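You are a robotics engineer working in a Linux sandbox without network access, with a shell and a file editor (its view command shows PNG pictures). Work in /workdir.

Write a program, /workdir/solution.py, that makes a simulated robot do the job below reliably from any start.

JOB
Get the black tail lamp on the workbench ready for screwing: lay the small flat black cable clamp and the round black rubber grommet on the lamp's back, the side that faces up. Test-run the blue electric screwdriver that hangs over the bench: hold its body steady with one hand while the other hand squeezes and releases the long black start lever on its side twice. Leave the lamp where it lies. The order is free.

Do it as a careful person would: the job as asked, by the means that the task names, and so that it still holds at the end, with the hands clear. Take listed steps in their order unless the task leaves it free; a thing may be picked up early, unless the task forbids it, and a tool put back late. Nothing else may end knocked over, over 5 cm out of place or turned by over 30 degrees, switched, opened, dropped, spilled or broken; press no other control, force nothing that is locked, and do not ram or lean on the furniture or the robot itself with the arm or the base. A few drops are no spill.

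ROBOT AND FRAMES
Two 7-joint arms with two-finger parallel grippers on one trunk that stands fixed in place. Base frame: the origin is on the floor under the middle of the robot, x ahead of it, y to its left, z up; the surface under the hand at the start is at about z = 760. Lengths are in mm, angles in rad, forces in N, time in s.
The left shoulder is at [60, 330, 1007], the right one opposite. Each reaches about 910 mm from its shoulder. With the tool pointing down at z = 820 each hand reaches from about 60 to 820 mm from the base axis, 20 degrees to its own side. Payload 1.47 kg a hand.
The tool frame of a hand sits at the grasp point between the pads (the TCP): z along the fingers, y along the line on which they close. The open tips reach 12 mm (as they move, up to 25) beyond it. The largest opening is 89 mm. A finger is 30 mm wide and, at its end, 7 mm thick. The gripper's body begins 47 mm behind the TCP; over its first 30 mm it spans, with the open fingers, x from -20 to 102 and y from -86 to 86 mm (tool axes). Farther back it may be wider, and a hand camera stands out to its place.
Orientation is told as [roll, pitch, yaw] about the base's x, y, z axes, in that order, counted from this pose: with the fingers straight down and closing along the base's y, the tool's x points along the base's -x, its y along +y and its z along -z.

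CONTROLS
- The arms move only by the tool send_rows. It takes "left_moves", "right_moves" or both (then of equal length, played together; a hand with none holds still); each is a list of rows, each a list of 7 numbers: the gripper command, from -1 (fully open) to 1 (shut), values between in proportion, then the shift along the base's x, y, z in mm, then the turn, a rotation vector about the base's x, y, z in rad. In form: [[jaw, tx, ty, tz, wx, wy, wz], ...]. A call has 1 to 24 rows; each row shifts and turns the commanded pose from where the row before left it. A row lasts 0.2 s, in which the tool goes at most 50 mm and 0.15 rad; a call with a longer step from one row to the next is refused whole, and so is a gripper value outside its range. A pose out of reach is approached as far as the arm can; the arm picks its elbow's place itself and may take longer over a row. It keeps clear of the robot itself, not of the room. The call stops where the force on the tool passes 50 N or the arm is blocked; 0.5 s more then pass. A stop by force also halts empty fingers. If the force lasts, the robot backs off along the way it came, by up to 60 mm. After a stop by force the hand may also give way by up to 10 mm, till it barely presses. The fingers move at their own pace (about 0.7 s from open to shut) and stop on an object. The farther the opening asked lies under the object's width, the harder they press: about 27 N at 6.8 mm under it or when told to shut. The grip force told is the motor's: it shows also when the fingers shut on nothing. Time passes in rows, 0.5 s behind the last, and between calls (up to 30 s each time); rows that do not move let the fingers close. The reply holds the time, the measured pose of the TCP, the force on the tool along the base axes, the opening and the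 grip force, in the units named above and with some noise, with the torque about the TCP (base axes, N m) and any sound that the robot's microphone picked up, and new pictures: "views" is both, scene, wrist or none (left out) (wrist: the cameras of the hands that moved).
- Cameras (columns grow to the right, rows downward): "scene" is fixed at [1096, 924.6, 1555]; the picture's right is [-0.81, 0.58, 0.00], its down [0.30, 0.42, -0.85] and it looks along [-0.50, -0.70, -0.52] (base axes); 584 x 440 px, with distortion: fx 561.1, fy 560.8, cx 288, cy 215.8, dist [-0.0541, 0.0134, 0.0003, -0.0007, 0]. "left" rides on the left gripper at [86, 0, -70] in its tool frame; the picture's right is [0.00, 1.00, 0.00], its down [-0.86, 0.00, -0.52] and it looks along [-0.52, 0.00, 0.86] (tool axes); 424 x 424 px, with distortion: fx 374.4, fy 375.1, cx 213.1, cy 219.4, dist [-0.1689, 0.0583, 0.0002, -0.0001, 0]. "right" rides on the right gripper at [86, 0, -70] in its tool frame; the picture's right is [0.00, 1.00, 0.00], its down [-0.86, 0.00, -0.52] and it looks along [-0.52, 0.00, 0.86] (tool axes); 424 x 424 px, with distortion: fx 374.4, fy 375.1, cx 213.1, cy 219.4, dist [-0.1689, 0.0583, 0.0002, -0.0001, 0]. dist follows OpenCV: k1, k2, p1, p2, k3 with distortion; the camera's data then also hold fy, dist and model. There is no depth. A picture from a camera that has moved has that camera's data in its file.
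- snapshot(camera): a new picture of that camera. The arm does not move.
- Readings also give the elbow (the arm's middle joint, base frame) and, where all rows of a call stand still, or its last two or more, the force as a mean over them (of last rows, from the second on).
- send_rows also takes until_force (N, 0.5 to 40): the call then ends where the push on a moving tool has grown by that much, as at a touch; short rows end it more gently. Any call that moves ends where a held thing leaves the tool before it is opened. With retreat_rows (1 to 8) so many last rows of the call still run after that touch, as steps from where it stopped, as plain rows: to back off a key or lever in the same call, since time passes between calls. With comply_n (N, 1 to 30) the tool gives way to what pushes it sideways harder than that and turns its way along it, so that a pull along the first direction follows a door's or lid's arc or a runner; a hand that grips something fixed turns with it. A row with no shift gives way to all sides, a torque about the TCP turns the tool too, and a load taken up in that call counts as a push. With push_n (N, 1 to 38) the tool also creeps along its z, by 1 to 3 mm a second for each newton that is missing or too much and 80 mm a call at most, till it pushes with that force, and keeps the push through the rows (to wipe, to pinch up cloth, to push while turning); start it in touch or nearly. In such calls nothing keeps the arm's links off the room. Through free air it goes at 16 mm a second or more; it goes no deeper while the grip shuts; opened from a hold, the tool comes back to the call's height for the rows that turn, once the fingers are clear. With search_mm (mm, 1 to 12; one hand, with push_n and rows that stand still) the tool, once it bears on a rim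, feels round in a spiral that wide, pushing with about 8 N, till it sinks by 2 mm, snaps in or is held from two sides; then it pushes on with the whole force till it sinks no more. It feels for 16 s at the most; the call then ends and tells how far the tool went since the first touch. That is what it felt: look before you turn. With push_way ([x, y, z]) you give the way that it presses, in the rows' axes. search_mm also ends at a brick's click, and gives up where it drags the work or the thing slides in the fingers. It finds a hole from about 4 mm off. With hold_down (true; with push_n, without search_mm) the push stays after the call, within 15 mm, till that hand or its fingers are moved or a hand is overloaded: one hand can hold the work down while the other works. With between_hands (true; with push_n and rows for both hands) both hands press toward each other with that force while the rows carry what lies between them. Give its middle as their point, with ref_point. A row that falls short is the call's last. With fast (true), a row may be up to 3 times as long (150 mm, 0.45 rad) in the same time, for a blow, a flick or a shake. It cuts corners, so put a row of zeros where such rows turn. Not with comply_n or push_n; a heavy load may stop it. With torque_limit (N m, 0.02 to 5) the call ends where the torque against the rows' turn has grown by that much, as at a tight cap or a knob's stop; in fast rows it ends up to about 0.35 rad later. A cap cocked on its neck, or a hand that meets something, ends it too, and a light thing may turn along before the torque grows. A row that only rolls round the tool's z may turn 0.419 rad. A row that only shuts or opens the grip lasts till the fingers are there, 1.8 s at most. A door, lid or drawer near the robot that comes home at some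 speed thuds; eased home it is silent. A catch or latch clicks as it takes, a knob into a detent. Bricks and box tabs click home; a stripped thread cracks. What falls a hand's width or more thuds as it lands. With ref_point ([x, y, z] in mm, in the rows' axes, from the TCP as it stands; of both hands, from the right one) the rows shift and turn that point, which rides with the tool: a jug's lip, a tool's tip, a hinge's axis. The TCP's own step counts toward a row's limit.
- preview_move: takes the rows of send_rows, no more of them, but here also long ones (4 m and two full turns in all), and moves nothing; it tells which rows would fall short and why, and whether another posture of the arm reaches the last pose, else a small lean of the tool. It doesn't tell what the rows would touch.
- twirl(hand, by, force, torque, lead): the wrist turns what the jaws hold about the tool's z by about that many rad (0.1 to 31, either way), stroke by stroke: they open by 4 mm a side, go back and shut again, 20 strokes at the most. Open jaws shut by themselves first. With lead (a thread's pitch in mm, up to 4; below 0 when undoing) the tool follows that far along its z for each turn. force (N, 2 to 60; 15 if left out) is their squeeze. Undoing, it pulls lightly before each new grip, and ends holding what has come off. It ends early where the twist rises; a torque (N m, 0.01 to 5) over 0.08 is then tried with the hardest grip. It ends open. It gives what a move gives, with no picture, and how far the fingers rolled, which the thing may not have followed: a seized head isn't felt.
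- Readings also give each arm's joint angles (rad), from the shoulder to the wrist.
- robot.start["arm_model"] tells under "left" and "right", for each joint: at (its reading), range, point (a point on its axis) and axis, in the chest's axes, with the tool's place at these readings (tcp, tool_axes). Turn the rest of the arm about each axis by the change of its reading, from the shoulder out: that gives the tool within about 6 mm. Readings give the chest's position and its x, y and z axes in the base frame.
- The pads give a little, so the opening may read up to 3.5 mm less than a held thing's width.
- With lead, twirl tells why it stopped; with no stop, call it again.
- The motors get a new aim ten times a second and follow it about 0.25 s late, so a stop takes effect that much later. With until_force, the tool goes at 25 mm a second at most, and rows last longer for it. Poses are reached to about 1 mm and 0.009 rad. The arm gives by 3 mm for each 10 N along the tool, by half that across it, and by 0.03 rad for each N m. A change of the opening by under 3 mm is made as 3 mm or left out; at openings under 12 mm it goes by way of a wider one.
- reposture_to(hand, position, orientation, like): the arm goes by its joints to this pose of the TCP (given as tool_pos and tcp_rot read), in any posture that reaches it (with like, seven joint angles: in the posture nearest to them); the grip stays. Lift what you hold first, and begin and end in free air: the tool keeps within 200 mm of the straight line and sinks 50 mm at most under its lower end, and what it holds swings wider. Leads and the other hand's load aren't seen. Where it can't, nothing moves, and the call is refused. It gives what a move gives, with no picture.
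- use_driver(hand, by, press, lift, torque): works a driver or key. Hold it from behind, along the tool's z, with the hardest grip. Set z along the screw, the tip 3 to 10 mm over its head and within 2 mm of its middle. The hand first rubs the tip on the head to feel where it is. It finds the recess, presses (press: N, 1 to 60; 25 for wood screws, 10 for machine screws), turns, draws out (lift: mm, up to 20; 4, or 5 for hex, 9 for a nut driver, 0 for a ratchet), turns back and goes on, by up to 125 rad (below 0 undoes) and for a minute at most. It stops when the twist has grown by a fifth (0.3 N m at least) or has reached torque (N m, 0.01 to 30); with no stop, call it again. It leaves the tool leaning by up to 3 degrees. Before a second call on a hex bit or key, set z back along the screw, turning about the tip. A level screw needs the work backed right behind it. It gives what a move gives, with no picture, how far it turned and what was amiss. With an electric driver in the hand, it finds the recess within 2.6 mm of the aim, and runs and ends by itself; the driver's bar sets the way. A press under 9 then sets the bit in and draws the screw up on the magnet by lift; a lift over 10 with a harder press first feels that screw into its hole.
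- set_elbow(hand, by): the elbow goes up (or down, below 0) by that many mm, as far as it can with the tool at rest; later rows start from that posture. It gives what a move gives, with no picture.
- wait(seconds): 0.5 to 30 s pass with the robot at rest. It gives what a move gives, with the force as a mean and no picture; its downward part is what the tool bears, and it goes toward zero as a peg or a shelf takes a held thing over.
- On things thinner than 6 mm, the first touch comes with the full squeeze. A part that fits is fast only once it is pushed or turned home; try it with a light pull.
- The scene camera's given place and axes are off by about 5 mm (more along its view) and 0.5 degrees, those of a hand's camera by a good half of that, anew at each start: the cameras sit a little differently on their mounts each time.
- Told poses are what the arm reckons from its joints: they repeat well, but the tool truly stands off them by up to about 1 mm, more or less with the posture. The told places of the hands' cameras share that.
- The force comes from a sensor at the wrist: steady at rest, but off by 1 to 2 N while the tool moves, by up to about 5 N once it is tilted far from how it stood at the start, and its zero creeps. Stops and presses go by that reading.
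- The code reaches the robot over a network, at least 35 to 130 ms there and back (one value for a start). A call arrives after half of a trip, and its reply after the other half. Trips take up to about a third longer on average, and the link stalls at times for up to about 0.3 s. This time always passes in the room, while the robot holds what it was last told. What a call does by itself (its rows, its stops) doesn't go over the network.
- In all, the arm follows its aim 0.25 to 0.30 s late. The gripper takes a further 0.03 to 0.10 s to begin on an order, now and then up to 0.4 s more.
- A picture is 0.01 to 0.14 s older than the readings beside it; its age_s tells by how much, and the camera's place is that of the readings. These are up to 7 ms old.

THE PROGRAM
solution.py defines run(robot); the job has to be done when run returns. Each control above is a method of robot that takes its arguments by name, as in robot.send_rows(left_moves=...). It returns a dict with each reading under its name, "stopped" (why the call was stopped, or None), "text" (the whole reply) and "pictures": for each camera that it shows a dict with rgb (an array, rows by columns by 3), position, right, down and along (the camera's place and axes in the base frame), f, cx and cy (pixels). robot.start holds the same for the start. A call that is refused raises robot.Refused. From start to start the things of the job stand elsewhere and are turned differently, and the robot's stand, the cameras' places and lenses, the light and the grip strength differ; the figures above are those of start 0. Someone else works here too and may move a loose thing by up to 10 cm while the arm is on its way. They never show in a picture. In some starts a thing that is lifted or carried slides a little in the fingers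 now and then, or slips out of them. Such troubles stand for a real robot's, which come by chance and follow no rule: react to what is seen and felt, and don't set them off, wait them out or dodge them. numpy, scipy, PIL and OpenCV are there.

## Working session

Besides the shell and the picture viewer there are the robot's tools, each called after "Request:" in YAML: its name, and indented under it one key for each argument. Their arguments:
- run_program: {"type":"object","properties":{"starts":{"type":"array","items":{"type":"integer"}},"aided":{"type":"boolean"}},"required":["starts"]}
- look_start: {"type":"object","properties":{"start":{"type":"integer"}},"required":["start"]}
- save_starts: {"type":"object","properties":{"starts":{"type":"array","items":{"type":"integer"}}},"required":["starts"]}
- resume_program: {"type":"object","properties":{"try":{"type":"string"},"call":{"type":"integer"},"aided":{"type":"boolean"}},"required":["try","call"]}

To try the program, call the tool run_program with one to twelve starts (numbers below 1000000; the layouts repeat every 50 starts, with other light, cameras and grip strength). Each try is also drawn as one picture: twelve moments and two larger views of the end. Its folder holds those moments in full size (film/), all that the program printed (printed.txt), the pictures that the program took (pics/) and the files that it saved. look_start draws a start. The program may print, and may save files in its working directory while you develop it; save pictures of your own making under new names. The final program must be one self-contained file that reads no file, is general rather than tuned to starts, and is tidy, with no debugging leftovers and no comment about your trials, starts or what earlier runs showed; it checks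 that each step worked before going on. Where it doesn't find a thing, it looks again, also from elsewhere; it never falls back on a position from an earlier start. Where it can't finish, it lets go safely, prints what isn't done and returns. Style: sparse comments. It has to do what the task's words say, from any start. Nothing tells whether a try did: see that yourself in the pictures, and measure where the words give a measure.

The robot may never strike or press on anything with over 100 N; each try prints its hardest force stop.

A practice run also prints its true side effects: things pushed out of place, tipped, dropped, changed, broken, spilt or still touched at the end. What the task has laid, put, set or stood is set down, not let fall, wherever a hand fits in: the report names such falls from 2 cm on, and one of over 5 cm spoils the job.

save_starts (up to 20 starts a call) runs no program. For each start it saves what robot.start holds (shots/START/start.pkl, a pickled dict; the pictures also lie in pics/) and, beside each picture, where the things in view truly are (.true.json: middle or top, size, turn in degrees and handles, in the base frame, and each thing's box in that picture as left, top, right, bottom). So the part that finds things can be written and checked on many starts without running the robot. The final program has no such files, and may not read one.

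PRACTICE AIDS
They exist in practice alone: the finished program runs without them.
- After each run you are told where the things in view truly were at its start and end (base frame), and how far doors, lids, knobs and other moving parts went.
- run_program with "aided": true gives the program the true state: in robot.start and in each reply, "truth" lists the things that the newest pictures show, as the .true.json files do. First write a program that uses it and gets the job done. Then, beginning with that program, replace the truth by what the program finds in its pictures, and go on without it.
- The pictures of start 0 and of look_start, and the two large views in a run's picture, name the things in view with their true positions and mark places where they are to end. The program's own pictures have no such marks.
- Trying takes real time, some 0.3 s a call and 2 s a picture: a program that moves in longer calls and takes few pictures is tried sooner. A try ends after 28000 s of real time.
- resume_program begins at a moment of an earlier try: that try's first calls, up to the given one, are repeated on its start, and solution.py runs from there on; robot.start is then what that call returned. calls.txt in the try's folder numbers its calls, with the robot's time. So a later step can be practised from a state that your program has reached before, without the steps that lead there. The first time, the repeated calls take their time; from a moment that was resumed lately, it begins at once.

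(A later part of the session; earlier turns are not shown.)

Request:
run_program:
  starts: [35,36,37,38,39,40,41,42,43,44,45,46]

```text
start 35: the program ran to its end; ended at 215 s after 121 calls; force stops 0; side effects: none; picture: runs/024_start35/film.png
truly, at the start (base frame, mm): rubber grommet middle [379.0, 283.0, 769.0], turned 89.0 degrees; black tail lamp middle [520.0, -80.0, 784.0], turned 1.0 degrees; black cable clamp middle [528.0, -273.0, 763.0], turned 29.0 degrees; electric screwdriver middle [733.0, 70.0, 944.0], turned -95.0 degrees; driver start lever middle [747.0, 58.0, 927.0], turned to -0.0 degrees (shut 0.0, open 4.0); lamp lead middle [521.0, -26.0, 800.0]; direction switch middle [739.0, 86.0, 971.0], slid to 0.0 (shut 0.0, open 7.0)
truly, at the end (base frame, mm): rubber grommet middle [519.0, -105.0, 803.0], turned -168.0 degrees; black tail lamp middle [520.0, -80.0, 784.0], turned 1.0 degrees; black cable clamp middle [505.0, -54.0, 797.0], turned 75.0 degrees; electric screwdriver middle [733.0, 70.0, 944.0], turned -95.0 degrees; driver start lever middle [746.0, 57.0, 927.0], turned to -0.0 degrees (shut 0.0, open 4.0); red stop button middle [165.0, 543.0, 767.0], slid to -0.0 (shut 0.0, open 4.0); belt speed dial middle [95.0, 543.0, 769.0], turned to 0.0 degrees (shut 0.0, open 120.0)
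truly, parts that move: driver start lever turns from 0 (shut) to 4 (open) degrees: -0 at the start, -0 to 4 on the way, -0 at the end; direction switch slides from 0 (shut) to 7 (open) mm: 0 at the start, 0 to 0 on the way, 0 at the end; torque ring turns from 0 (shut) to 180 (open) degrees: 90 at the start, 90 to 90 on the way, 90 at the end; driver bit turns from 0 (shut) to 360 (open) degrees: 0 at the start, 0 to 21835.6 on the way, 21835.6 at the end; connector latch turns from 0 (shut) to 4 (open) degrees: -0 at the start, -0 to -0 on the way, -0 at the end; red stop button slides from 0 (shut) to 4 (open) mm: -0 at the start, -0 to -0 on the way, -0 at the end; belt speed dial turns from 0 (shut) to 120 (open) degrees: 0 at the start, 0 to 0 on the way, 0 at the end; tool drawer slides from 0 (shut) to 270 (open) mm: 0 at the start, 0 to 0 on the way, 0 at the end
Done.

start 36: the program ran to its end; ended at 212 s after 119 calls; force stops 0; side effects: none; picture: runs/024_start36/film.png
truly, at the start (base frame, mm): rubber grommet middle [610.0, 364.0, 769.0], turned 10.0 degrees; black tail lamp middle [638.0, 151.0, 784.0], turned 147.0 degrees; black cable clamp middle [424.0, -262.0, 763.0], turned -110.0 degrees; electric screwdriver middle [783.0, 120.0, 944.0], turned -95.0 degrees; driver start lever middle [797.0, 107.0, 927.0], turned to -0.0 degrees (shut 0.0, open 4.0)
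truly, at the end (base frame, mm): rubber grommet middle [631.0, 171.0, 803.0], turned 94.0 degrees; black tail lamp middle [638.0, 151.0, 784.0], turned 147.0 degrees; black cable clamp middle [640.0, 117.0, 797.0], turned 0.0 degrees; electric screwdriver middle [783.0, 120.0, 944.0], turned -95.0 degrees; driver start lever middle [796.0, 107.0, 927.0], turned to -0.0 degrees (shut 0.0, open 4.0); green start button middle [270.0, 593.0, 767.0], slid to -0.0 (shut 0.0, open 4.0); red stop button middle [215.0, 593.0, 767.0], slid to -0.0 (shut 0.0, open 4.0); belt speed dial middle [145.0, 593.0, 769.0], turned to 0.0 degrees (shut 0.0, open 120.0)
truly, parts that move: driver start lever turns from 0 (shut) to 4 (open) degrees: -0 at the start, -0 to 4 on the way, -0 at the end; direction switch slides from 0 (shut) to 7 (open) mm: 0 at the start, 0 to 0 on the way, 0 at the end; torque ring turns from 0 (shut) to 180 (open) degrees: 90 at the start, 90 to 90 on the way, 90 at the end; driver bit turns from 0 (shut) to 360 (open) degrees: 0 at the start, 0 to 21835.6 on the way, 21835.6 at the end; connector latch turns from 0 (shut) to 4 (open) degrees: -0 at the start, -0 to -0 on the way, -0 at the end; tool drawer slides from 0 (shut) to 270 (open) mm: 0 at the start, 0 to 0 on the way, 0 at the end; tester switch turns from -12 (shut) to 12 (open) degrees: -12 at the start, -12 to -12 on the way, -12 at the end; cleaning drawer slides from 0 (shut) to 270 (open) mm: 0 at the start, 0 to 0 on the way, 0 at the end
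Done.

start 37: the program ran to its end; ended at 224 s after 126 calls; force stops 0; side effects: none; picture: runs/024_start37/film.png
truly, at the start (base frame, mm): rubber grommet middle [500.0, 329.0, 769.0], turned 89.0 degrees; black tail lamp middle [550.0, 40.0, 784.0], turned 142.0 degrees; black cable clamp middle [423.0, -366.0, 763.0], turned -102.0 degrees; electric screwdriver middle [733.0, 68.0, 944.0], turned -106.0 degrees; driver start lever middle [744.0, 53.0, 926.0], turned to -0.0 degrees (shut 0.0, open 4.0); black screw middle [650.0, -270.0, 766.0], turned 0.0 degrees; lamp lead middle [674.0, -14.0, 813.0]; black screw middle [650.0, -298.0, 766.0], turned 109.0 degrees; white connector middle [700.0, -166.0, 775.0], turned 158.0 degrees; blue parts tray middle [685.0, -285.0, 774.0], turned -90.0 degrees; direction switch middle [742.0, 82.0, 971.0], slid to 0.0 (shut 0.0, open 7.0); yellow parts tray middle [685.0, -385.0, 774.0], turned -90.0 degrees; torque ring middle [732.0, 67.0, 834.0], turned to 90.0 degrees (shut 0.0, open 180.0)
truly, at the end (base frame, mm): rubber grommet middle [555.0, 13.0, 803.0], turned 172.0 degrees; black tail lamp middle [550.0, 40.0, 784.0], turned 142.0 degrees; black cable clamp middle [546.0, 62.0, 797.0], turned 0.0 degrees; electric screwdriver middle [733.0, 68.0, 943.0], turned -106.0 degrees; driver start lever middle [744.0, 53.0, 926.0], turned to -0.0 degrees (shut 0.0, open 4.0); green start button middle [220.0, 543.0, 767.0], slid to -0.0 (shut 0.0, open 4.0); red stop button middle [165.0, 543.0, 767.0], slid to -0.0 (shut 0.0, open 4.0); belt speed dial middle [95.0, 543.0, 769.0], turned to 0.0 degrees (shut 0.0, open 120.0)
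truly, parts that move: driver start lever turns from 0 (shut) to 4 (open) degrees: -0 at the start, -0 to 4 on the way, -0 at the end; direction switch slides from 0 (shut) to 7 (open) mm: 0 at the start, 0 to 0 on the way, 0 at the end; torque ring turns from 0 (shut) to 180 (open) degrees: 90 at the start, 90 to 90 on the way, 90 at the end; connector latch turns from 0 (shut) to 4 (open) degrees: -0 at the start, -0 to -0 on the way, -0 at the end; driver bit turns from 0 (shut) to 360 (open) degrees: 0 at the start, 0 to 22133.5 on the way, 22133.5 at the end; green start button slides from 0 (shut) to 4 (open) mm: -0 at the start, -0 to -0 on the way, -0 at the end; red stop button slides from 0 (shut) to 4 (open) mm: -0 at the start, -0 to -0 on the way, -0 at the end; belt speed dial turns from 0 (shut) to 120 (open) degrees: 0 at the start, 0 to 0 on the way, 0 at the end
Done.

start 38: the program ran to its end; ended at 226 s after 124 calls; force stops 0; side effects: none; picture: runs/024_start38/film.png
truly, at the start (base frame, mm): rubber grommet middle [527.0, 299.0, 769.0], turned -85.0 degrees; black tail lamp middle [543.0, -20.0, 784.0], turned -17.0 degrees; black cable clamp middle [481.0, -326.0, 763.0], turned -93.0 degrees; electric screwdriver middle [683.0, 70.0, 944.0], turned -95.0 degrees; driver start lever middle [697.0, 58.0, 927.0], turned to -0.0 degrees (shut 0.0, open 4.0); lamp lead middle [562.0, 36.0, 796.0]; torque ring middle [682.0, 68.0, 834.0], turned to 90.0 degrees (shut 0.0, open 180.0); driver bit middle [682.0, 67.0, 805.0], turned to 0.0 degrees (shut 0.0, open 360.0)
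truly, at the end (base frame, mm): rubber grommet middle [537.0, -45.0, 803.0], turned -10.0 degrees; black tail lamp middle [543.0, -20.0, 784.0], turned -17.0 degrees; black cable clamp middle [533.0, 9.0, 797.0], turned 31.0 degrees; electric screwdriver middle [684.0, 71.0, 944.0], turned -95.0 degrees; driver start lever middle [698.0, 58.0, 927.0], turned to -0.0 degrees (shut 0.0, open 4.0); green start button middle [170.0, 543.0, 767.0], slid to -0.0 (shut 0.0, open 4.0); red stop button middle [115.0, 543.0, 767.0], slid to -0.0 (shut 0.0, open 4.0); belt speed dial middle [45.0, 543.0, 769.0], turned to 0.0 degrees (shut 0.0, open 120.0); round foam pad middle [547.0, 459.0, 762.0], turned -102.0 degrees; round foam pad middle [547.0, 442.0, 762.0], turned -102.0 degrees; round foam pad middle [547.0, 425.0, 762.0], turned -102.0 degrees; round foam pad middle [547.0, 408.0, 762.0], turned -102.0 degrees
truly, parts that move: driver start lever turns from 0 (shut) to 4 (open) degrees: -0 at the start, -0 to 4 on the way, -0 at the end; torque ring turns from 0 (shut) to 180 (open) degrees: 90 at the start, 90 to 90 on the way, 90 at the end; driver bit turns from 0 (shut) to 360 (open) degrees: 0 at the start, 0 to 22014.3 on the way, 22014.3 at the end; direction switch slides from 0 (shut) to 7 (open) mm: 0 at the start, 0 to 0 on the way, 0 at the end; green start button slides from 0 (shut) to 4 (open) mm: -0 at the start, -0 to -0 on the way, -0 at the end; red stop button slides from 0 (shut) to 4 (open) mm: -0 at the start, -0 to -0 on the way, -0 at the end; belt speed dial turns from 0 (shut) to 120 (open) degrees: 0 at the start, 0 to 0 on the way, 0 at the end; blue test button slides from 0 (shut) to 4 (open) mm: -0 at the start, -0 to -0 on the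 way, -0 at the end
Done.

start 39: the program ran to its end; ended at 217 s after 124 calls; force stops 0; side effects: none; picture: runs/024_start39/film.png
truly, at the start (base frame, mm): rubber grommet middle [571.0, 358.0, 769.0], turned 163.0 degrees; black tail lamp middle [412.0, -114.0, 784.0], turned -153.0 degrees; black cable clamp middle [408.0, -258.0, 763.0], turned 105.0 degrees; electric screwdriver middle [733.0, 120.0, 944.0], turned -95.0 degrees; driver start lever middle [747.0, 107.0, 927.0], turned to -0.0 degrees (shut 0.0, open 4.0); direction switch middle [739.0, 136.0, 971.0], slid to 0.0 (shut 0.0, open 7.0); lamp lead middle [475.0, -113.0, 810.0]; connector latch middle [502.0, 8.0, 775.0], turned to -0.0 degrees (shut 0.0, open 4.0); white connector middle [504.0, 2.0, 776.0], turned 17.0 degrees; torque ring middle [732.0, 118.0, 834.0], turned to 90.0 degrees (shut 0.0, open 180.0); driver bit middle [732.0, 117.0, 805.0], turned to 0.0 degrees (shut 0.0, open 360.0)
truly, at the end (base frame, mm): rubber grommet middle [410.0, -86.0, 803.0], turned 118.0 degrees; black tail lamp middle [412.0, -114.0, 784.0], turned -153.0 degrees; black cable clamp middle [393.0, -115.0, 797.0], turned -105.0 degrees; electric screwdriver middle [732.0, 120.0, 944.0], turned -95.0 degrees; driver start lever middle [746.0, 107.0, 927.0], turned to -0.0 degrees (shut 0.0, open 4.0); green start button middle [220.0, 593.0, 767.0], slid to -0.0 (shut 0.0, open 4.0); red stop button middle [165.0, 593.0, 767.0], slid to -0.0 (shut 0.0, open 4.0); belt speed dial middle [95.0, 593.0, 769.0], turned to 0.0 degrees (shut 0.0, open 120.0)
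truly, parts that move: driver start lever turns from 0 (shut) to 4 (open) degrees: -0 at the start, -0 to 4 on the way, -0 at the end; direction switch slides from 0 (shut) to 7 (open) mm: 0 at the start, 0 to 0 on the way, 0 at the end; connector latch turns from 0 (shut) to 4 (open) degrees: -0 at the start, -0 to -0 on the way, -0 at the end; torque ring turns from 0 (shut) to 180 (open) degrees: 90 at the start, 90 to 90 on the way, 90 at the end; driver bit turns from 0 (shut) to 360 (open) degrees: 0 at the start, 0 to 20644 on the way, 20644 at the end; green start button slides from 0 (shut) to 4 (open) mm: -0 at the start, -0 to -0 on the way, -0 at the end; red stop button slides from 0 (shut) to 4 (open) mm: -0 at the start, -0 to -0 on the way, -0 at the end; belt speed dial turns from 0 (shut) to 120 (open) degrees: 0 at the start, 0 to 0 on the way, 0 at the end
Done.

start 40: the program ran to its end; ended at 224 s after 121 calls; force stops 0; side effects: none; picture: runs/024_start40/film.png
truly, at the start (base frame, mm): rubber grommet middle [598.0, 261.0, 769.0], turned 83.0 degrees; black tail lamp middle [594.0, 59.0, 784.0], turned -174.0 degrees; black cable clamp middle [562.0, -331.0, 763.0], turned 44.0 degrees; electric screwdriver middle [733.0, 70.0, 944.0], turned -95.0 degrees; driver start lever middle [747.0, 57.0, 927.0], turned to -0.0 degrees (shut 0.0, open 4.0); connector latch middle [586.0, -80.0, 775.0], turned to -0.0 degrees (shut 0.0, open 4.0); white connector middle [589.0, -74.0, 775.0], turned 155.0 degrees; green start button middle [220.0, 543.0, 767.0], slid to -0.0 (shut 0.0, open 4.0); red stop button middle [165.0, 543.0, 767.0], slid to -0.0 (shut 0.0, open 4.0); blue parts tray middle [685.0, -285.0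, 774.0], turned -90.0 degrees; lamp lead middle [648.0, 35.0, 804.0]; belt speed dial middle [95.0, 543.0, 769.0], turned to 0.0 degrees (shut 0.0, open 120.0); yellow parts tray middle [685.0, -385.0, 774.0], turned -90.0 degrees; round foam pad middle [597.0, 492.0, 762.0], turned -102.0 degrees; round foam pad middle [597.0, 475.0, 762.0], turned -102.0 degrees
truly, at the end (base frame, mm): rubber grommet middle [571.0, 73.0, 803.0], turned -147.0 degrees; black tail lamp middle [594.0, 59.0, 784.0], turned -174.0 degrees; black cable clamp middle [620.0, 26.0, 797.0], turned -30.0 degrees; electric screwdriver middle [733.0, 70.0, 944.0], turned -95.0 degrees; driver start lever middle [746.0, 57.0, 927.0], turned to -0.0 degrees (shut 0.0, open 4.0); green start button middle [220.0, 543.0, 767.0], slid to -0.0 (shut 0.0, open 4.0); red stop button middle [165.0, 543.0, 767.0], slid to -0.0 (shut 0.0, open 4.0); belt speed dial middle [95.0, 543.0, 769.0], turned to 0.0 degrees (shut 0.0, open 120.0)
truly, parts that move: driver start lever turns from 0 (shut) to 4 (open) degrees: -0 at the start, -0 to 4 on the way, -0 at the end; connector latch turns from 0 (shut) to 4 (open) degrees: -0 at the start, -0 to -0 on the way, -0 at the end; green start button slides from 0 (shut) to 4 (open) mm: -0 at the start, -0 to -0 on the way, -0 at the end; red stop button slides from 0 (shut) to 4 (open) mm: -0 at the start, -0 to -0 on the way, -0 at the end; belt speed dial turns from 0 (shut) to 120 (open) degrees: 0 at the start, 0 to 0 on the way, 0 at the end; direction switch slides from 0 (shut) to 7 (open) mm: 0 at the start, 0 to 0 on the way, 0 at the end; torque ring turns from 0 (shut) to 180 (open) degrees: 90 at the start, 90 to 90 on the way, 90 at the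 end; driver bit turns from 0 (shut) to 360 (open) degrees: 0 at the start, 0 to 24218.8 on the way, 24218.8 at the end
Done.

start 41: the program ran to its end; ended at 204 s after 117 calls; force stops 0; side effects: none; picture: runs/024_start41/film.png
truly, at the start (base frame, mm): rubber grommet middle [460.0, 2.0, 769.0], turned 68.0 degrees; black tail lamp middle [516.0, -231.0, 784.0], turned 87.0 degrees; black cable clamp middle [520.0, 38.0, 763.0], turned 10.0 degrees; electric screwdriver middle [733.0, 70.0, 944.0], turned -95.0 degrees; driver start lever middle [747.0, 57.0, 927.0], turned to -0.0 degrees (shut 0.0, open 4.0); lamp lead middle [543.0, -135.0, 809.0]; torque ring middle [732.0, 68.0, 834.0], turned to 90.0 degrees (shut 0.0, open 180.0)
truly, at the end (base frame, mm): rubber grommet middle [519.0, -225.0, 803.0], turned -61.0 degrees; black tail lamp middle [516.0, -231.0, 784.0], turned 87.0 degrees; black cable clamp middle [498.0, -250.0, 797.0], turned -105.0 degrees; electric screwdriver middle [732.0, 70.0, 944.0], turned -95.0 degrees; driver start lever middle [745.0, 57.0, 926.0], turned to -0.0 degrees (shut 0.0, open 4.0); green start button middle [220.0, 543.0, 767.0], slid to -0.0 (shut 0.0, open 4.0); red stop button middle [165.0, 543.0, 767.0], slid to -0.0 (shut 0.0, open 4.0); belt speed dial middle [95.0, 543.0, 769.0], turned to 0.0 degrees (shut 0.0, open 120.0)
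truly, parts that move: driver start lever turns from 0 (shut) to 4 (open) degrees: -0 at the start, -0 to 4 on the way, -0 at the end; torque ring turns from 0 (shut) to 180 (open) degrees: 90 at the start, 90 to 90 on the way, 90 at the end; direction switch slides from 0 (shut) to 7 (open) mm: 0 at the start, 0 to 0 on the way, 0 at the end; driver bit turns from 0 (shut) to 360 (open) degrees: 0 at the start, 0 to 21895.2 on the way, 21895.2 at the end; green start button slides from 0 (shut) to 4 (open) mm: -0 at the start, -0 to -0 on the way, -0 at the end; red stop button slides from 0 (shut) to 4 (open) mm: -0 at the start, -0 to -0 on the way, -0 at the end; belt speed dial turns from 0 (shut) to 120 (open) degrees: 0 at the start, 0 to 0 on the way, 0 at the end; blue test button slides from 0 (shut) to 4 (open) mm: -0 at the start, -0 to -0 on the way, -0 at the end
Done.

start 42: the program ran to its end; ended at 250 s after 136 calls; force stops 0; side effects: none; picture: runs/024_start42/film.png
truly, at the start (base frame, mm): rubber grommet middle [546.0, 133.0, 769.0], turned 76.0 degrees; black tail lamp middle [475.0, 49.0, 784.0], turned -90.0 degrees; black cable clamp middle [598.0, -9.0, 763.0], turned -108.0 degrees; electric screwdriver middle [733.0, 120.0, 944.0], turned -95.0 degrees; driver start lever middle [747.0, 108.0, 927.0], turned to -0.0 degrees (shut 0.0, open 4.0); lamp lead middle [640.0, 79.0, 797.0]; torque ring middle [732.0, 118.0, 834.0], turned to 90.0 degrees (shut 0.0, open 180.0); driver bit middle [731.0, 117.0, 805.0], turned to 0.0 degrees (shut 0.0, open 360.0); round foam pad middle [597.0, 458.0, 762.0], turned -102.0 degrees; round foam pad middle [614.0, 458.0, 762.0], turned -102.0 degrees; round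 foam pad middle [597.0, 475.0, 762.0], turned -102.0 degrees; round foam pad middle [631.0, 457.0, 762.0], turned -102.0 degrees; round foam pad middle [614.0, 475.0, 762.0], turned -102.0 degrees; round foam pad middle [597.0, 492.0, 762.0], turned -102.0 degrees
truly, at the end (base frame, mm): rubber grommet middle [468.0, 39.0, 803.0], turned 18.0 degrees; black tail lamp middle [475.0, 49.0, 784.0], turned -90.0 degrees; black cable clamp middle [482.0, 67.0, 797.0], turned 90.0 degrees; electric screwdriver middle [734.0, 122.0, 945.0], turned -95.0 degrees; driver start lever middle [748.0, 109.0, 927.0], turned to -0.0 degrees (shut 0.0, open 4.0); green start button middle [220.0, 593.0, 767.0], slid to -0.0 (shut 0.0, open 4.0); red stop button middle [165.0, 593.0, 767.0], slid to -0.0 (shut 0.0, open 4.0); belt speed dial middle [95.0, 593.0, 769.0], turned to 0.0 degrees (shut 0.0, open 120.0)
truly, parts that move: driver start lever turns from 0 (shut) to 4 (open) degrees: -0 at the start, -0 to 4 on the way, -0 at the end; torque ring turns from 0 (shut) to 180 (open) degrees: 90 at the start, 90 to 90 on the way, 90 at the end; driver bit turns from 0 (shut) to 360 (open) degrees: 0 at the start, 0 to 21359 on the way, 21359 at the end; connector latch turns from 0 (shut) to 4 (open) degrees: -0 at the start, -0 to -0 on the way, -0 at the end; direction switch slides from 0 (shut) to 7 (open) mm: 0 at the start, 0 to 0 on the way, 0 at the end; green start button slides from 0 (shut) to 4 (open) mm: -0 at the start, -0 to -0 on the way, -0 at the end; red stop button slides from 0 (shut) to 4 (open) mm: -0 at the start, -0 to -0 on the way, -0 at the end; belt speed dial turns from 0 (shut) to 120 (open) degrees: 0 at the start, 0 to 0 on the way,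 0 at the end
Done.

start 43: the program ran to its end; ended at 208 s after 123 calls; force stops 0; side effects: none; picture: runs/024_start43/film.png
truly, at the start (base frame, mm): rubber grommet middle [504.0, 200.0, 769.0], turned -35.0 degrees; black tail lamp middle [473.0, -113.0, 784.0], turned 123.0 degrees; black cable clamp middle [416.0, -226.0, 763.0], turned 131.0 degrees; electric screwdriver middle [783.0, 70.0, 944.0], turned -95.0 degrees; driver start lever middle [797.0, 58.0, 927.0], turned to -0.0 degrees (shut 0.0, open 4.0); connector latch middle [556.0, -9.0, 774.0], turned to -0.0 degrees (shut 0.0, open 4.0); white connector middle [556.0, -15.0, 775.0], turned -1.0 degrees; lamp lead middle [499.0, -120.0, 812.0]; direction switch middle [789.0, 86.0, 971.0], slid to 0.0 (shut 0.0, open 7.0); torque ring middle [782.0, 68.0, 834.0], turned to 90.0 degrees (shut 0.0, open 180.0); driver bit middle [782.0, 67.0, 805.0], turned to 0.0 degrees (shut 0.0, open 360.0)
truly, at the end (base frame, mm): rubber grommet middle [474.0, -87.0, 803.0], turned -48.0 degrees; black tail lamp middle [473.0, -113.0, 784.0], turned 123.0 degrees; black cable clamp middle [500.0, -70.0, 797.0], turned 45.0 degrees; electric screwdriver middle [785.0, 72.0, 944.0], turned -96.0 degrees; driver start lever middle [798.0, 59.0, 927.0], turned to -0.0 degrees (shut 0.0, open 4.0); green start button middle [270.0, 543.0, 767.0], slid to -0.0 (shut 0.0, open 4.0); red stop button middle [215.0, 543.0, 767.0], slid to -0.0 (shut 0.0, open 4.0); belt speed dial middle [145.0, 543.0, 769.0], turned to 0.0 degrees (shut 0.0, open 120.0)
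truly, parts that move: driver start lever turns from 0 (shut) to 4 (open) degrees: -0 at the start, -0 to 4 on the way, -0 at the end; connector latch turns from 0 (shut) to 4 (open) degrees: -0 at the start, -0 to -0 on the way, -0 at the end; direction switch slides from 0 (shut) to 7 (open) mm: 0 at the start, 0 to 0 on the way, 0 at the end; torque ring turns from 0 (shut) to 180 (open) degrees: 90 at the start, 90 to 90 on the way, 90 at the end; driver bit turns from 0 (shut) to 360 (open) degrees: 0 at the start, 0 to 21418.5 on the way, 21418.5 at the end; green start button slides from 0 (shut) to 4 (open) mm: -0 at the start, -0 to -0 on the way, -0 at the end; red stop button slides from 0 (shut) to 4 (open) mm: -0 at the start, -0 to -0 on the way, -0 at the end; belt speed dial turns from 0 (shut) to 120 (open) degrees: 0 at the start, 0 to 0 on the way, 0 at the end
Done.

start 44: the program ran to its end; ended at 217 s after 123 calls; force stops 0; side effects: none; picture: runs/024_start44/film.png
truly, at the start (base frame, mm): rubber grommet middle [595.0, 279.0, 769.0], turned 32.0 degrees; black tail lamp middle [593.0, -47.0, 784.0], turned -72.0 degrees; black cable clamp middle [488.0, 49.0, 763.0], turned -80.0 degrees; electric screwdriver middle [783.0, 70.0, 944.0], turned -95.0 degrees; driver start lever middle [797.0, 57.0, 927.0], turned to -0.0 degrees (shut 0.0, open 4.0); lamp lead middle [670.0, 14.0, 800.0]; white connector middle [687.0, -78.0, 776.0], turned 157.0 degrees; direction switch middle [789.0, 86.0, 971.0], slid to 0.0 (shut 0.0, open 7.0); blue parts tray middle [735.0, -285.0, 774.0], turned -90.0 degrees; round foam pad middle [647.0, 407.0, 762.0], turned -102.0 degrees
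truly, at the end (base frame, mm): rubber grommet middle [593.0, -68.0, 803.0], turned 75.0 degrees; black tail lamp middle [593.0, -47.0, 784.0], turned -72.0 degrees; black cable clamp middle [573.0, -34.0, 797.0], turned -75.0 degrees; electric screwdriver middle [783.0, 70.0, 944.0], turned -95.0 degrees; driver start lever middle [797.0, 58.0, 927.0], turned to -0.0 degrees (shut 0.0, open 4.0)
truly, parts that move: driver start lever turns from 0 (shut) to 4 (open) degrees: -0 at the start, -0 to 4 on the way, -0 at the end; direction switch slides from 0 (shut) to 7 (open) mm: 0 at the start, 0 to 0 on the way, 0 at the end; connector latch turns from 0 (shut) to 4 (open) degrees: -0 at the start, -0 to -0 on the way, -0 at the end; torque ring turns from 0 (shut) to 180 (open) degrees: 90 at the start, 90 to 90 on the way, 90 at the end; driver bit turns from 0 (shut) to 360 (open) degrees: 0 at the start, 0 to 22371.8 on the way, 22371.8 at the end
Done.

start 45: the program ran to its end; ended at 214 s after 120 calls; force stops 0; side effects: none; picture: runs/024_start45/film.png
truly, at the start (base frame, mm): rubber grommet middle [650.0, 49.0, 769.0], turned -102.0 degrees; black tail lamp middle [451.0, -74.0, 784.0], turned -4.0 degrees; black cable clamp middle [461.0, -199.0, 763.0], turned 162.0 degrees; electric screwdriver middle [783.0, 120.0, 944.0], turned -95.0 degrees; driver start lever middle [797.0, 108.0, 927.0], turned to -0.0 degrees (shut 0.0, open 4.0); lamp lead middle [450.0, -16.0, 798.0]; white connector middle [603.0, 15.0, 776.0], turned -77.0 degrees; direction switch middle [789.0, 136.0, 971.0], slid to 0.0 (shut 0.0, open 7.0)
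truly, at the end (base frame, mm): rubber grommet middle [452.0, -99.0, 803.0], turned 15.0 degrees; black tail lamp middle [451.0, -74.0, 784.0], turned -4.0 degrees; black cable clamp middle [439.0, -49.0, 797.0], turned -120.0 degrees; electric screwdriver middle [784.0, 121.0, 944.0], turned -95.0 degrees; driver start lever middle [797.0, 108.0, 926.0], turned to -0.0 degrees (shut 0.0, open 4.0); green start button middle [270.0, 593.0, 767.0], slid to -0.0 (shut 0.0, open 4.0); red stop button middle [215.0, 593.0, 767.0], slid to -0.0 (shut 0.0, open 4.0); belt speed dial middle [145.0, 593.0, 769.0], turned to 0.0 degrees (shut 0.0, open 120.0)
truly, parts that move: driver start lever turns from 0 (shut) to 4 (open) degrees: -0 at the start, -0 to 4 on the way, -0 at the end; direction switch slides from 0 (shut) to 7 (open) mm: 0 at the start, 0 to 0 on the way, 0 at the end; torque ring turns from 0 (shut) to 180 (open) degrees: 90 at the start, 90 to 90 on the way, 90 at the end; driver bit turns from 0 (shut) to 360 (open) degrees: 0 at the start, 0 to 21895.2 on the way, 21895.2 at the end; green start button slides from 0 (shut) to 4 (open) mm: -0 at the start, -0 to -0 on the way, -0 at the end; red stop button slides from 0 (shut) to 4 (open) mm: -0 at the start, -0 to -0 on the way, -0 at the end; belt speed dial turns from 0 (shut) to 120 (open) degrees: 0 at the start, 0 to 0 on the way, 0 at the end; tool drawer slides from 0 (shut) to 270 (open) mm: 0 at the start, 0 to 0 on the way, 0 at the end
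Done.

start 46: the program ran to its end; ended at 215 s after 122 calls; force stops 0; side effects: none; picture: runs/024_start46/film.png
truly, at the start (base frame, mm): rubber grommet middle [494.0, 227.0, 769.0], turned -163.0 degrees; black tail lamp middle [535.0, -1.0, 784.0], turned -67.0 degrees; black cable clamp middle [534.0, -207.0, 763.0], turned -156.0 degrees; electric screwdriver middle [683.0, 71.0, 944.0], turned -95.0 degrees; driver start lever middle [697.0, 58.0, 927.0], turned to -0.0 degrees (shut 0.0, open 4.0); direction switch middle [689.0, 86.0, 971.0], slid to 0.0 (shut 0.0, open 7.0)
truly, at the end (base frame, mm): rubber grommet middle [538.0, -14.0, 803.0], turned -96.0 degrees; black tail lamp middle [535.0, -1.0, 784.0], turned -67.0 degrees; black cable clamp middle [550.0, 16.0, 797.0], turned -90.0 degrees; electric screwdriver middle [683.0, 71.0, 945.0], turned -95.0 degrees; driver start lever middle [697.0, 58.0, 927.0], turned to -0.0 degrees (shut 0.0, open 4.0); green start button middle [170.0, 543.0, 767.0], slid to -0.0 (shut 0.0, open 4.0); red stop button middle [115.0, 543.0, 767.0], slid to -0.0 (shut 0.0, open 4.0); belt speed dial middle [45.0, 543.0, 769.0], turned to 0.0 degrees (shut 0.0, open 120.0); round foam pad middle [547.0, 492.0, 762.0], turned -102.0 degrees; round foam pad middle [547.0, 475.0, 762.0], turned -102.0 degrees; round foam pad middle [547.0, 458.0, 762.0], turned -102.0 degrees; round foam pad middle [547.0, 441.0, 762.0], turned -102.0 degrees; round foam pad middle [547.0, 424.0, 762.0], turned -102.0 degrees; round foam pad middle [564.0, 492.0, 762.0], turned -102.0 degrees; round foam pad middle [564.0, 475.0, 762.0], turned -102.0 degrees; round foam pad middle [547.0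, 407.0, 762.0], turned -102.0 degrees
truly, parts that move: driver start lever turns from 0 (shut) to 4 (open) degrees: -0 at the start, -0 to 4 on the way, -0 at the end; direction switch slides from 0 (shut) to 7 (open) mm: 0 at the start, 0 to 0 on the way, 0 at the end; connector latch turns from 0 (shut) to 4 (open) degrees: -0 at the start, -0 to -0 on the way, -0 at the end; torque ring turns from 0 (shut) to 180 (open) degrees: 90 at the start, 90 to 90 on the way, 90 at the end; driver bit turns from 0 (shut) to 360 (open) degrees: -0 at the start, -0 to 21670.2 on the way, 21670.2 at the end; green start button slides from 0 (shut) to 4 (open) mm: -0 at the start, -0 to -0 on the way, -0 at the end; red stop button slides from 0 (shut) to 4 (open) mm: -0 at the start, -0 to -0 on the way, -0 at the end; belt speed dial turns from 0 (shut) to 120 (open) degrees: 0 at the start, 0 to 0 on the way, 0 at the end
Done.
```

```bash
cd /workdir && cmp main.py solution.py && echo same && wc -l solution.py && grep -n "open(\|imwrite\|\.save(\|truth\|pickle" solution.py; grep -n "#" solution.py | head -50; ls runs | tail -5
```

```text
same
1103 solution.py
25:# Geometry
101:# x, y, radius, height above the back
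106:# height above the tip, half width, inner and outer face from the pad
110:# turn: from the part's own yaw; lift: of the tips above its base; slides: how far off its middle the pads may sit
112:# The dark spot, or pair of spots, by which a part shows on the black lamp
124:# Pictures
236:# Finding the lamp and the parts
383:# What stands in the way
459:# Finding the screwdriver
502:# The arms
610:        if abs(self.read('joint angles')[2]) > 0.65:  # a rolled upper arm runs into the shoulder's stop
673:# The job
687:        self.last_held = {}  # where each part that has been lifted left the fingers
688:        self.set_down = set()  # parts that were let go on the lamp
689:        self.on_lamp = {}  # poses of the parts last seen on the lamp
706:    # The screwdriver
788:    # Looking over the bench
889:    # Taking a part
926:        if floor == BACK and (room < -15 or self.tries[part.name] > 4):  # hemmed in, but on the lamp
957:    # Laying a part
024_start42
024_start43
024_start44
024_start45
024_start46
```

Request:
run_program:
  starts: [47,48,49]

```text
start 47: the program ran to its end; ended at 206 s after 120 calls; force stops 0; side effects: none; picture: runs/025_start47/film.png
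truly, at the start (base frame, mm): rubber grommet middle [382.0, 187.0, 769.0], turned -40.0 degrees; black tail lamp middle [551.0, 64.0, 784.0], turned 165.0 degrees; black cable clamp middle [335.0, -64.0, 763.0], turned 159.0 degrees; electric screwdriver middle [683.0, 120.0, 944.0], turned -95.0 degrees; driver start lever middle [697.0, 107.0, 927.0], turned to -0.0 degrees (shut 0.0, open 4.0); connector latch middle [460.0, -26.0, 775.0], turned to -0.0 degrees (shut 0.0, open 4.0); white connector middle [465.0, -22.0, 776.0], turned 119.0 degrees; direction switch middle [689.0, 136.0, 971.0], slid to 0.0 (shut 0.0, open 7.0); lamp lead middle [581.0, 26.0, 803.0]; torque ring middle [682.0, 118.0, 834.0], turned to 90.0 degrees (shut 0.0, open 180.0); round foam pad middle [547.0, 457.0, 762.0], turned -102.0 degrees; blue parts tray middle [635.0, -235.0, 774.0], turned -90.0 degrees; round foam pad middle [564.0, 457.0, 762.0], turned -102.0 degrees; round foam pad middle [547.0, 474.0, 762.0], turned -102.0 degrees; round foam pad middle [581.0, 457.0, 762.0], turned -102.0 degrees; round foam pad middle [564.0, 474.0, 762.0], turned -102.0 degrees
truly, at the end (base frame, mm): rubber grommet middle [570.0, 54.0, 803.0], turned 85.0 degrees; black tail lamp middle [551.0, 64.0, 784.0], turned 165.0 degrees; black cable clamp middle [561.0, 20.0, 797.0], turned -105.0 degrees; electric screwdriver middle [683.0, 120.0, 945.0], turned -95.0 degrees; driver start lever middle [696.0, 107.0, 927.0], turned to -0.0 degrees (shut 0.0, open 4.0); green start button middle [170.0, 593.0, 767.0], slid to -0.0 (shut 0.0, open 4.0); red stop button middle [115.0, 593.0, 767.0], slid to -0.0 (shut 0.0, open 4.0); belt speed dial middle [45.0, 593.0, 769.0], turned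 to 0.0 degrees (shut 0.0, open 120.0); round foam pad middle [547.0, 525.0, 762.0], turned -102.0 degrees; round foam pad middle [547.0, 508.0, 762.0], turned -102.0 degrees; round foam pad middle [547.0, 542.0, 762.0], turned -102.0 degrees; round foam pad middle [547.0, 491.0, 762.0], turned -102.0 degrees; round foam pad middle [547.0, 474.0, 762.0], turned -102.0 degrees; round foam pad middle [547.0, 457.0, 762.0], turned -102.0 degrees; round foam pad middle [564.0, 525.0, 762.0], turned -102.0 degrees; round foam pad middle [564.0, 508.0, 762.0], turned -102.0 degrees
truly, parts that move: driver start lever turns from 0 (shut) to 4 (open) degrees: -0 at the start, -0 to 4 on the way, -0 at the end; connector latch turns from 0 (shut) to 4 (open) degrees: -0 at the start, -0 to -0 on the way, -0 at the end; direction switch slides from 0 (shut) to 7 (open) mm: 0 at the start, 0 to 0 on the way, 0 at the end; torque ring turns from 0 (shut) to 180 (open) degrees: 90 at the start, 90 to 90 on the way, 90 at the end; driver bit turns from 0 (shut) to 360 (open) degrees: 0 at the start, 0 to 21776 on the way, 21776 at the end; blue test button slides from 0 (shut) to 4 (open) mm: -0 at the start, -0 to -0 on the way, -0 at the end; feeder switch turns from -12 (shut) to 12 (open) degrees: -12 at the start, -12 to -12 on the way, -12 at the end; tool drawer slides from 0 (shut) to 270 (open) mm: 0 at the start, 0 to 0 on the way, 0 at the end
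Done.

start 48: the program ran to its end; ended at 286 s after 165 calls; force stops 0; side effects: none; picture: runs/025_start48/film.png
truly, at the start (base frame, mm): rubber grommet middle [479.0, 341.0, 769.0], turned 47.0 degrees; black tail lamp middle [410.0, -109.0, 784.0], turned -136.0 degrees; black cable clamp middle [327.0, -249.0, 763.0], turned 24.0 degrees; electric screwdriver middle [683.0, 70.0, 944.0], turned -95.0 degrees; driver start lever middle [697.0, 57.0, 927.0], turned to -0.0 degrees (shut 0.0, open 4.0); lamp lead middle [478.0, -95.0, 810.0]; direction switch middle [689.0, 86.0, 971.0], slid to 0.0 (shut 0.0, open 7.0); white connector middle [504.0, 20.0, 776.0], turned 22.0 degrees; connector latch middle [501.0, 26.0, 775.0], turned to -0.0 degrees (shut 0.0, open 4.0); torque ring middle [682.0, 68.0, 834.0], turned to 90.0 degrees (shut 0.0, open 180.0)
truly, at the end (base frame, mm): rubber grommet middle [404.0, -103.0, 803.0], turned 8.0 degrees; black tail lamp middle [410.0, -109.0, 784.0], turned -136.0 degrees; black cable clamp middle [381.0, -99.0, 797.0], turned -15.0 degrees; electric screwdriver middle [684.0, 70.0, 944.0], turned -95.0 degrees; driver start lever middle [697.0, 58.0, 927.0], turned to -0.0 degrees (shut 0.0, open 4.0); green start button middle [170.0, 543.0, 767.0], slid to -0.0 (shut 0.0, open 4.0); red stop button middle [115.0, 543.0, 767.0], slid to -0.0 (shut 0.0, open 4.0); belt speed dial middle [45.0, 543.0, 769.0], turned to 0.0 degrees (shut 0.0, open 120.0); round foam pad middle [547.0, 458.0, 762.0], turned -102.0 degrees; round foam pad middle [547.0, 424.0, 762.0], turned -102.0 degrees; round foam pad middle [547.0, 407.0, 762.0], turned -102.0 degrees
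truly, parts that move: driver start lever turns from 0 (shut) to 4 (open) degrees: -0 at the start, -0 to 4 on the way, -0 at the end; direction switch slides from 0 (shut) to 7 (open) mm: 0 at the start, 0 to 0 on the way, 0 at the end; connector latch turns from 0 (shut) to 4 (open) degrees: -0 at the start, -0 to -0 on the way, -0 at the end; torque ring turns from 0 (shut) to 180 (open) degrees: 90 at the start, 90 to 90 on the way, 90 at the end; driver bit turns from 0 (shut) to 360 (open) degrees: 0 at the start, 0 to 21418.5 on the way, 21418.5 at the end; green start button slides from 0 (shut) to 4 (open) mm: -0 at the start, -0 to -0 on the way, -0 at the end; red stop button slides from 0 (shut) to 4 (open) mm: -0 at the start, -0 to -0 on the way, -0 at the end; tool drawer slides from 0 (shut) to 270 (open) mm: 0 at the start, 0 to 0 on the way, 0 at the end
Trouble: the right arm stopped in row 11 (right hand): the held thing left the tool; the commanded pose is now the measured one.
Done.

start 49: the program ran to its end; ended at 213 s after 120 calls; force stops 0; side effects: none; picture: runs/025_start49/film.png
truly, at the start (base frame, mm): rubber grommet middle [408.0, 197.0, 769.0], turned -171.0 degrees; black tail lamp middle [428.0, -12.0, 784.0], turned 100.0 degrees; black cable clamp middle [411.0, -360.0, 763.0], turned -168.0 degrees; electric screwdriver middle [683.0, 70.0, 944.0], turned -95.0 degrees; driver start lever middle [697.0, 57.0, 927.0], turned to -0.0 degrees (shut 0.0, open 4.0); lamp lead middle [423.0, -44.0, 804.0]; white connector middle [304.0, -3.0, 776.0], turned 101.0 degrees; connector latch middle [297.0, -4.0, 776.0], turned to -0.0 degrees (shut 0.0, open 4.0); black screw middle [600.0, -270.0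, 766.0], turned 0.0 degrees; black screw middle [600.0, -298.0, 766.0], turned 109.0 degrees; black screw middle [630.0, -270.0, 766.0], turned -142.0 degrees; blue parts tray middle [635.0, -285.0, 774.0], turned -90.0 degrees; black screw middle [630.0, -298.0, 766.0], turned -33.0 degrees; black screw middle [660.0, -270.0, 766.0], turned 75.0 degrees; black screw middle [660.0, -298.0, 766.0], turned -176.0 degrees; torque ring middle [682.0, 68.0, 834.0], turned to 90.0 degrees (shut 0.0, open 180.0)
truly, at the end (base frame, mm): rubber grommet middle [451.0, -24.0, 803.0], turned -96.0 degrees; black tail lamp middle [428.0, -12.0, 784.0], turned 100.0 degrees; black cable clamp middle [405.0, -32.0, 797.0], turned 105.0 degrees; electric screwdriver middle [684.0, 70.0, 945.0], turned -95.0 degrees; driver start lever middle [698.0, 57.0, 927.0], turned to -0.0 degrees (shut 0.0, open 4.0); green start button middle [170.0, 543.0, 767.0], slid to -0.0 (shut 0.0, open 4.0); red stop button middle [115.0, 543.0, 767.0], slid to -0.0 (shut 0.0, open 4.0); belt speed dial middle [45.0, 543.0, 769.0], turned to 0.0 degrees (shut 0.0, open 120.0); round foam pad middle [547.0, 492.0, 762.0], turned -102.0 degrees; round foam pad middle [547.0, 475.0, 762.0], turned -102.0 degrees; round foam pad middle [547.0, 458.0, 762.0], turned -102.0 degrees; round foam pad middle [547.0, 441.0, 762.0], turned -102.0 degrees; round foam pad middle [547.0, 424.0, 762.0], turned -102.0 degrees; round foam pad middle [564.0, 492.0, 762.0], turned -102.0 degrees; round foam pad middle [564.0, 475.0, 762.0], turned -102.0 degrees; round foam pad middle [547.0, 407.0, 762.0], turned -102.0 degrees
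truly, parts that move: driver start lever turns from 0 (shut) to 4 (open) degrees: -0 at the start, -0 to 4 on the way, -0 at the end; connector latch turns from 0 (shut) to 4 (open) degrees: -0 at the start, -0 to -0 on the way, -0 at the end; torque ring turns from 0 (shut) to 180 (open) degrees: 90 at the start, 90 to 90 on the way, 90 at the end; direction switch slides from 0 (shut) to 7 (open) mm: 0 at the start, 0 to 0 on the way, 0 at the end; driver bit turns from 0 (shut) to 360 (open) degrees: 0 at the start, 0 to 21418.5 on the way, 21418.5 at the end; green start button slides from 0 (shut) to 4 (open) mm: -0 at the start, -0 to -0 on the way, -0 at the end; red stop button slides from 0 (shut) to 4 (open) mm: -0 at the start, -0 to -0 on the way, -0 at the end; belt speed dial turns from 0 (shut) to 120 (open) degrees: 0 at the start, 0 to 0 on the way, 0 at the end
Done.
```

View /workdir/runs/025_start48/film.png

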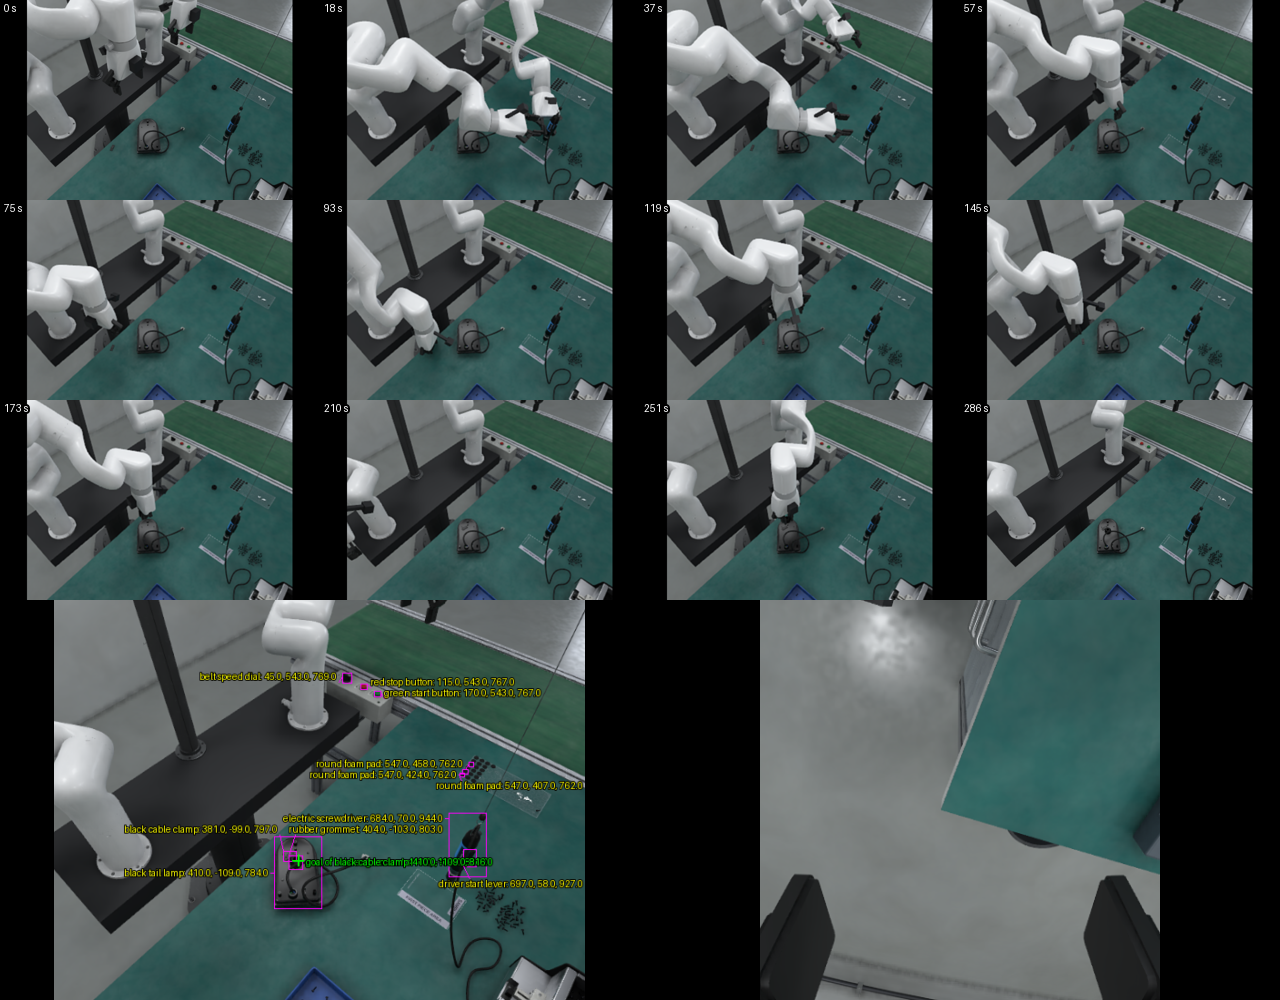

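```bash
cd /workdir && ls runs/025_start48 runs/025_start48/film && ls runs/025_start48/pics | grep png | tr '\n' ' ' && cat runs/025_start48/printed.txt && cut -c1-220 runs/025_start48/calls.txt | sed -n 40,170p
```

```text
runs/025_start48:
calls.txt
film
film.png
pics
printed.txt
solution.py

runs/025_start48/film:
00_0s.png
01_18s.png
02_37s.png
03_57s.png
04_75s.png
05_93s.png
06_119s.png
07_145s.png
08_173s.png
09_210s.png
10_251s.png
11_286s.png
000_left.png 000_right.png 000_scene.png 001_left.png 002_right.png 006_left.png 007_right.png 010_left.png 011_right.png 035_left.png 036_right.png 040_right.png 042_right.png 045_right.png 047_right.png 050_right.png 052_right.png 055_right.png 057_right.png 060_right.png 065_right.png 068_right.png 070_right.png 082_right.png 085_right.png 087_right.png 089_right.png 092_right.png 094_right.png 097_right.png 099_right.png 101_right.png 104_right.png 108_right.png 110_right.png 113_right.png 115_right.png 119_right.png 121_right.png 130_right.png 138_right.png 140_right.png 143_right.png 145_right.png 147_right.png 149_right.png 154_left.png 158_left.png 161_left.png 163_left.png 166_left.png 169_left.png 177_left.png 184_left.png 187_left.png 189_left.png 191_left.png 193_left.png 195_left.png Trouble: the right arm stopped in row 11 (right hand): the held thing left the tool; the commanded pose is now the measured one.
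Done.
40 62.3 s snapshot
41 64.7 s send_rows
42 64.8 s snapshot
43 69.5 s send_rows
44 69.6 s snapshot
45 72.5 s send_rows
46 72.5 s snapshot
47 75.4 s send_rows
48 75.5 s snapshot
49 76.3 s send_rows
50 77.6 s reposture_to
51 80.4 s send_rows
52 80.5 s snapshot
53 86.5 s send_rows
54 86.6 s snapshot
55 90.3 s send_rows
56 90.4 s snapshot
57 92.7 s send_rows
58 95.1 s send_rows
59 96.0 s send_rows
60 97.4 s send_rows
61 99.3 s send_rows
62 103.6 s send_rows
63 104.8 s send_rows
64 108.4 s send_rows
65 108.5 s snapshot
66 111.0 s send_rows
67 111.1 s snapshot
68 113.5 s send_rows
69 113.6 s snapshot
70 116.1 s send_rows
71 116.2 s snapshot
72 118.6 s send_rows
73 118.7 s snapshot
74 121.2 s send_rows
75 121.3 s snapshot
76 126.7 s send_rows
77 126.8 s snapshot
78 129.6 s send_rows
79 129.7 s snapshot
80 132.6 s send_rows
81 132.7 s snapshot
82 135.5 s send_rows
83 135.6 s snapshot
84 136.8 s send_rows
85 138.0 s reposture_to
86 139.3 s send_rows
87 139.3 s snapshot
88 142.2 s send_rows
89 142.3 s snapshot
90 145.2 s send_rows
91 145.3 s snapshot
92 148.1 s send_rows
93 148.2 s snapshot
94 154.7 s send_rows
95 155.5 s send_rows
96 155.6 s snapshot
97 159.3 s send_rows
98 159.4 s snapshot
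99 161.6 s send_rows
100 164.1 s send_rows
101 165.0 s send_rows
102 166.6 s send_rows
103 168.4 s send_rows
104 173.2 s send_rows
105 173.3 s snapshot
106 177.2 s send_rows
107 180.4 s send_rows
108 181.9 s send_rows
109 183.3 s send_rows
110 184.6 s send_rows
111 188.8 s send_rows
112 188.9 s snapshot
113 191.4 s send_rows
114 191.4 s snapshot
115 193.9 s send_rows
116 194.0 s snapshot
117 196.5 s send_rows
118 196.5 s snapshot
119 199.0 s send_rows
120 199.1 s snapshot
121 201.6 s send_rows
122 201.7 s snapshot
123 210.1 s send_rows
124 211.7 s send_rows
125 214.2 s send_rows
126 214.2 s snapshot
127 215.1 s send_rows
128 216.8 s reposture_to
129 219.6 s send_rows
130 219.7 s snapshot
131 222.6 s send_rows
132 222.7 s snapshot
133 225.6 s send_rows
134 225.7 s snapshot
135 232.2 s send_rows
136 234.1 s send_rows
137 234.2 s snapshot
138 237.8 s send_rows
139 237.9 s snapshot
140 240.2 s send_rows
141 242.7 s send_rows
142 243.5 s send_rows
143 245.2 s send_rows
144 247.0 s send_rows
145 251.0 s send_rows
146 251.1 s snapshot
147 254.8 s send_rows
148 258.6 s send_rows
149 260.0 s send_rows
150 261.5 s send_rows
151 262.7 s send_rows
152 264.0 s send_rows
153 264.1 s snapshot
154 266.5 s send_rows
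155 266.6 s snapshot
156 269.1 s send_rows
157 269.1 s snapshot
158 271.6 s send_rows
159 271.7 s snapshot
160 274.2 s send_rows
161 274.3 s snapshot
162 276.7 s send_rows
163 276.8 s snapshot
164 284.9 s send_rows
165 285.9 s send_rows
```

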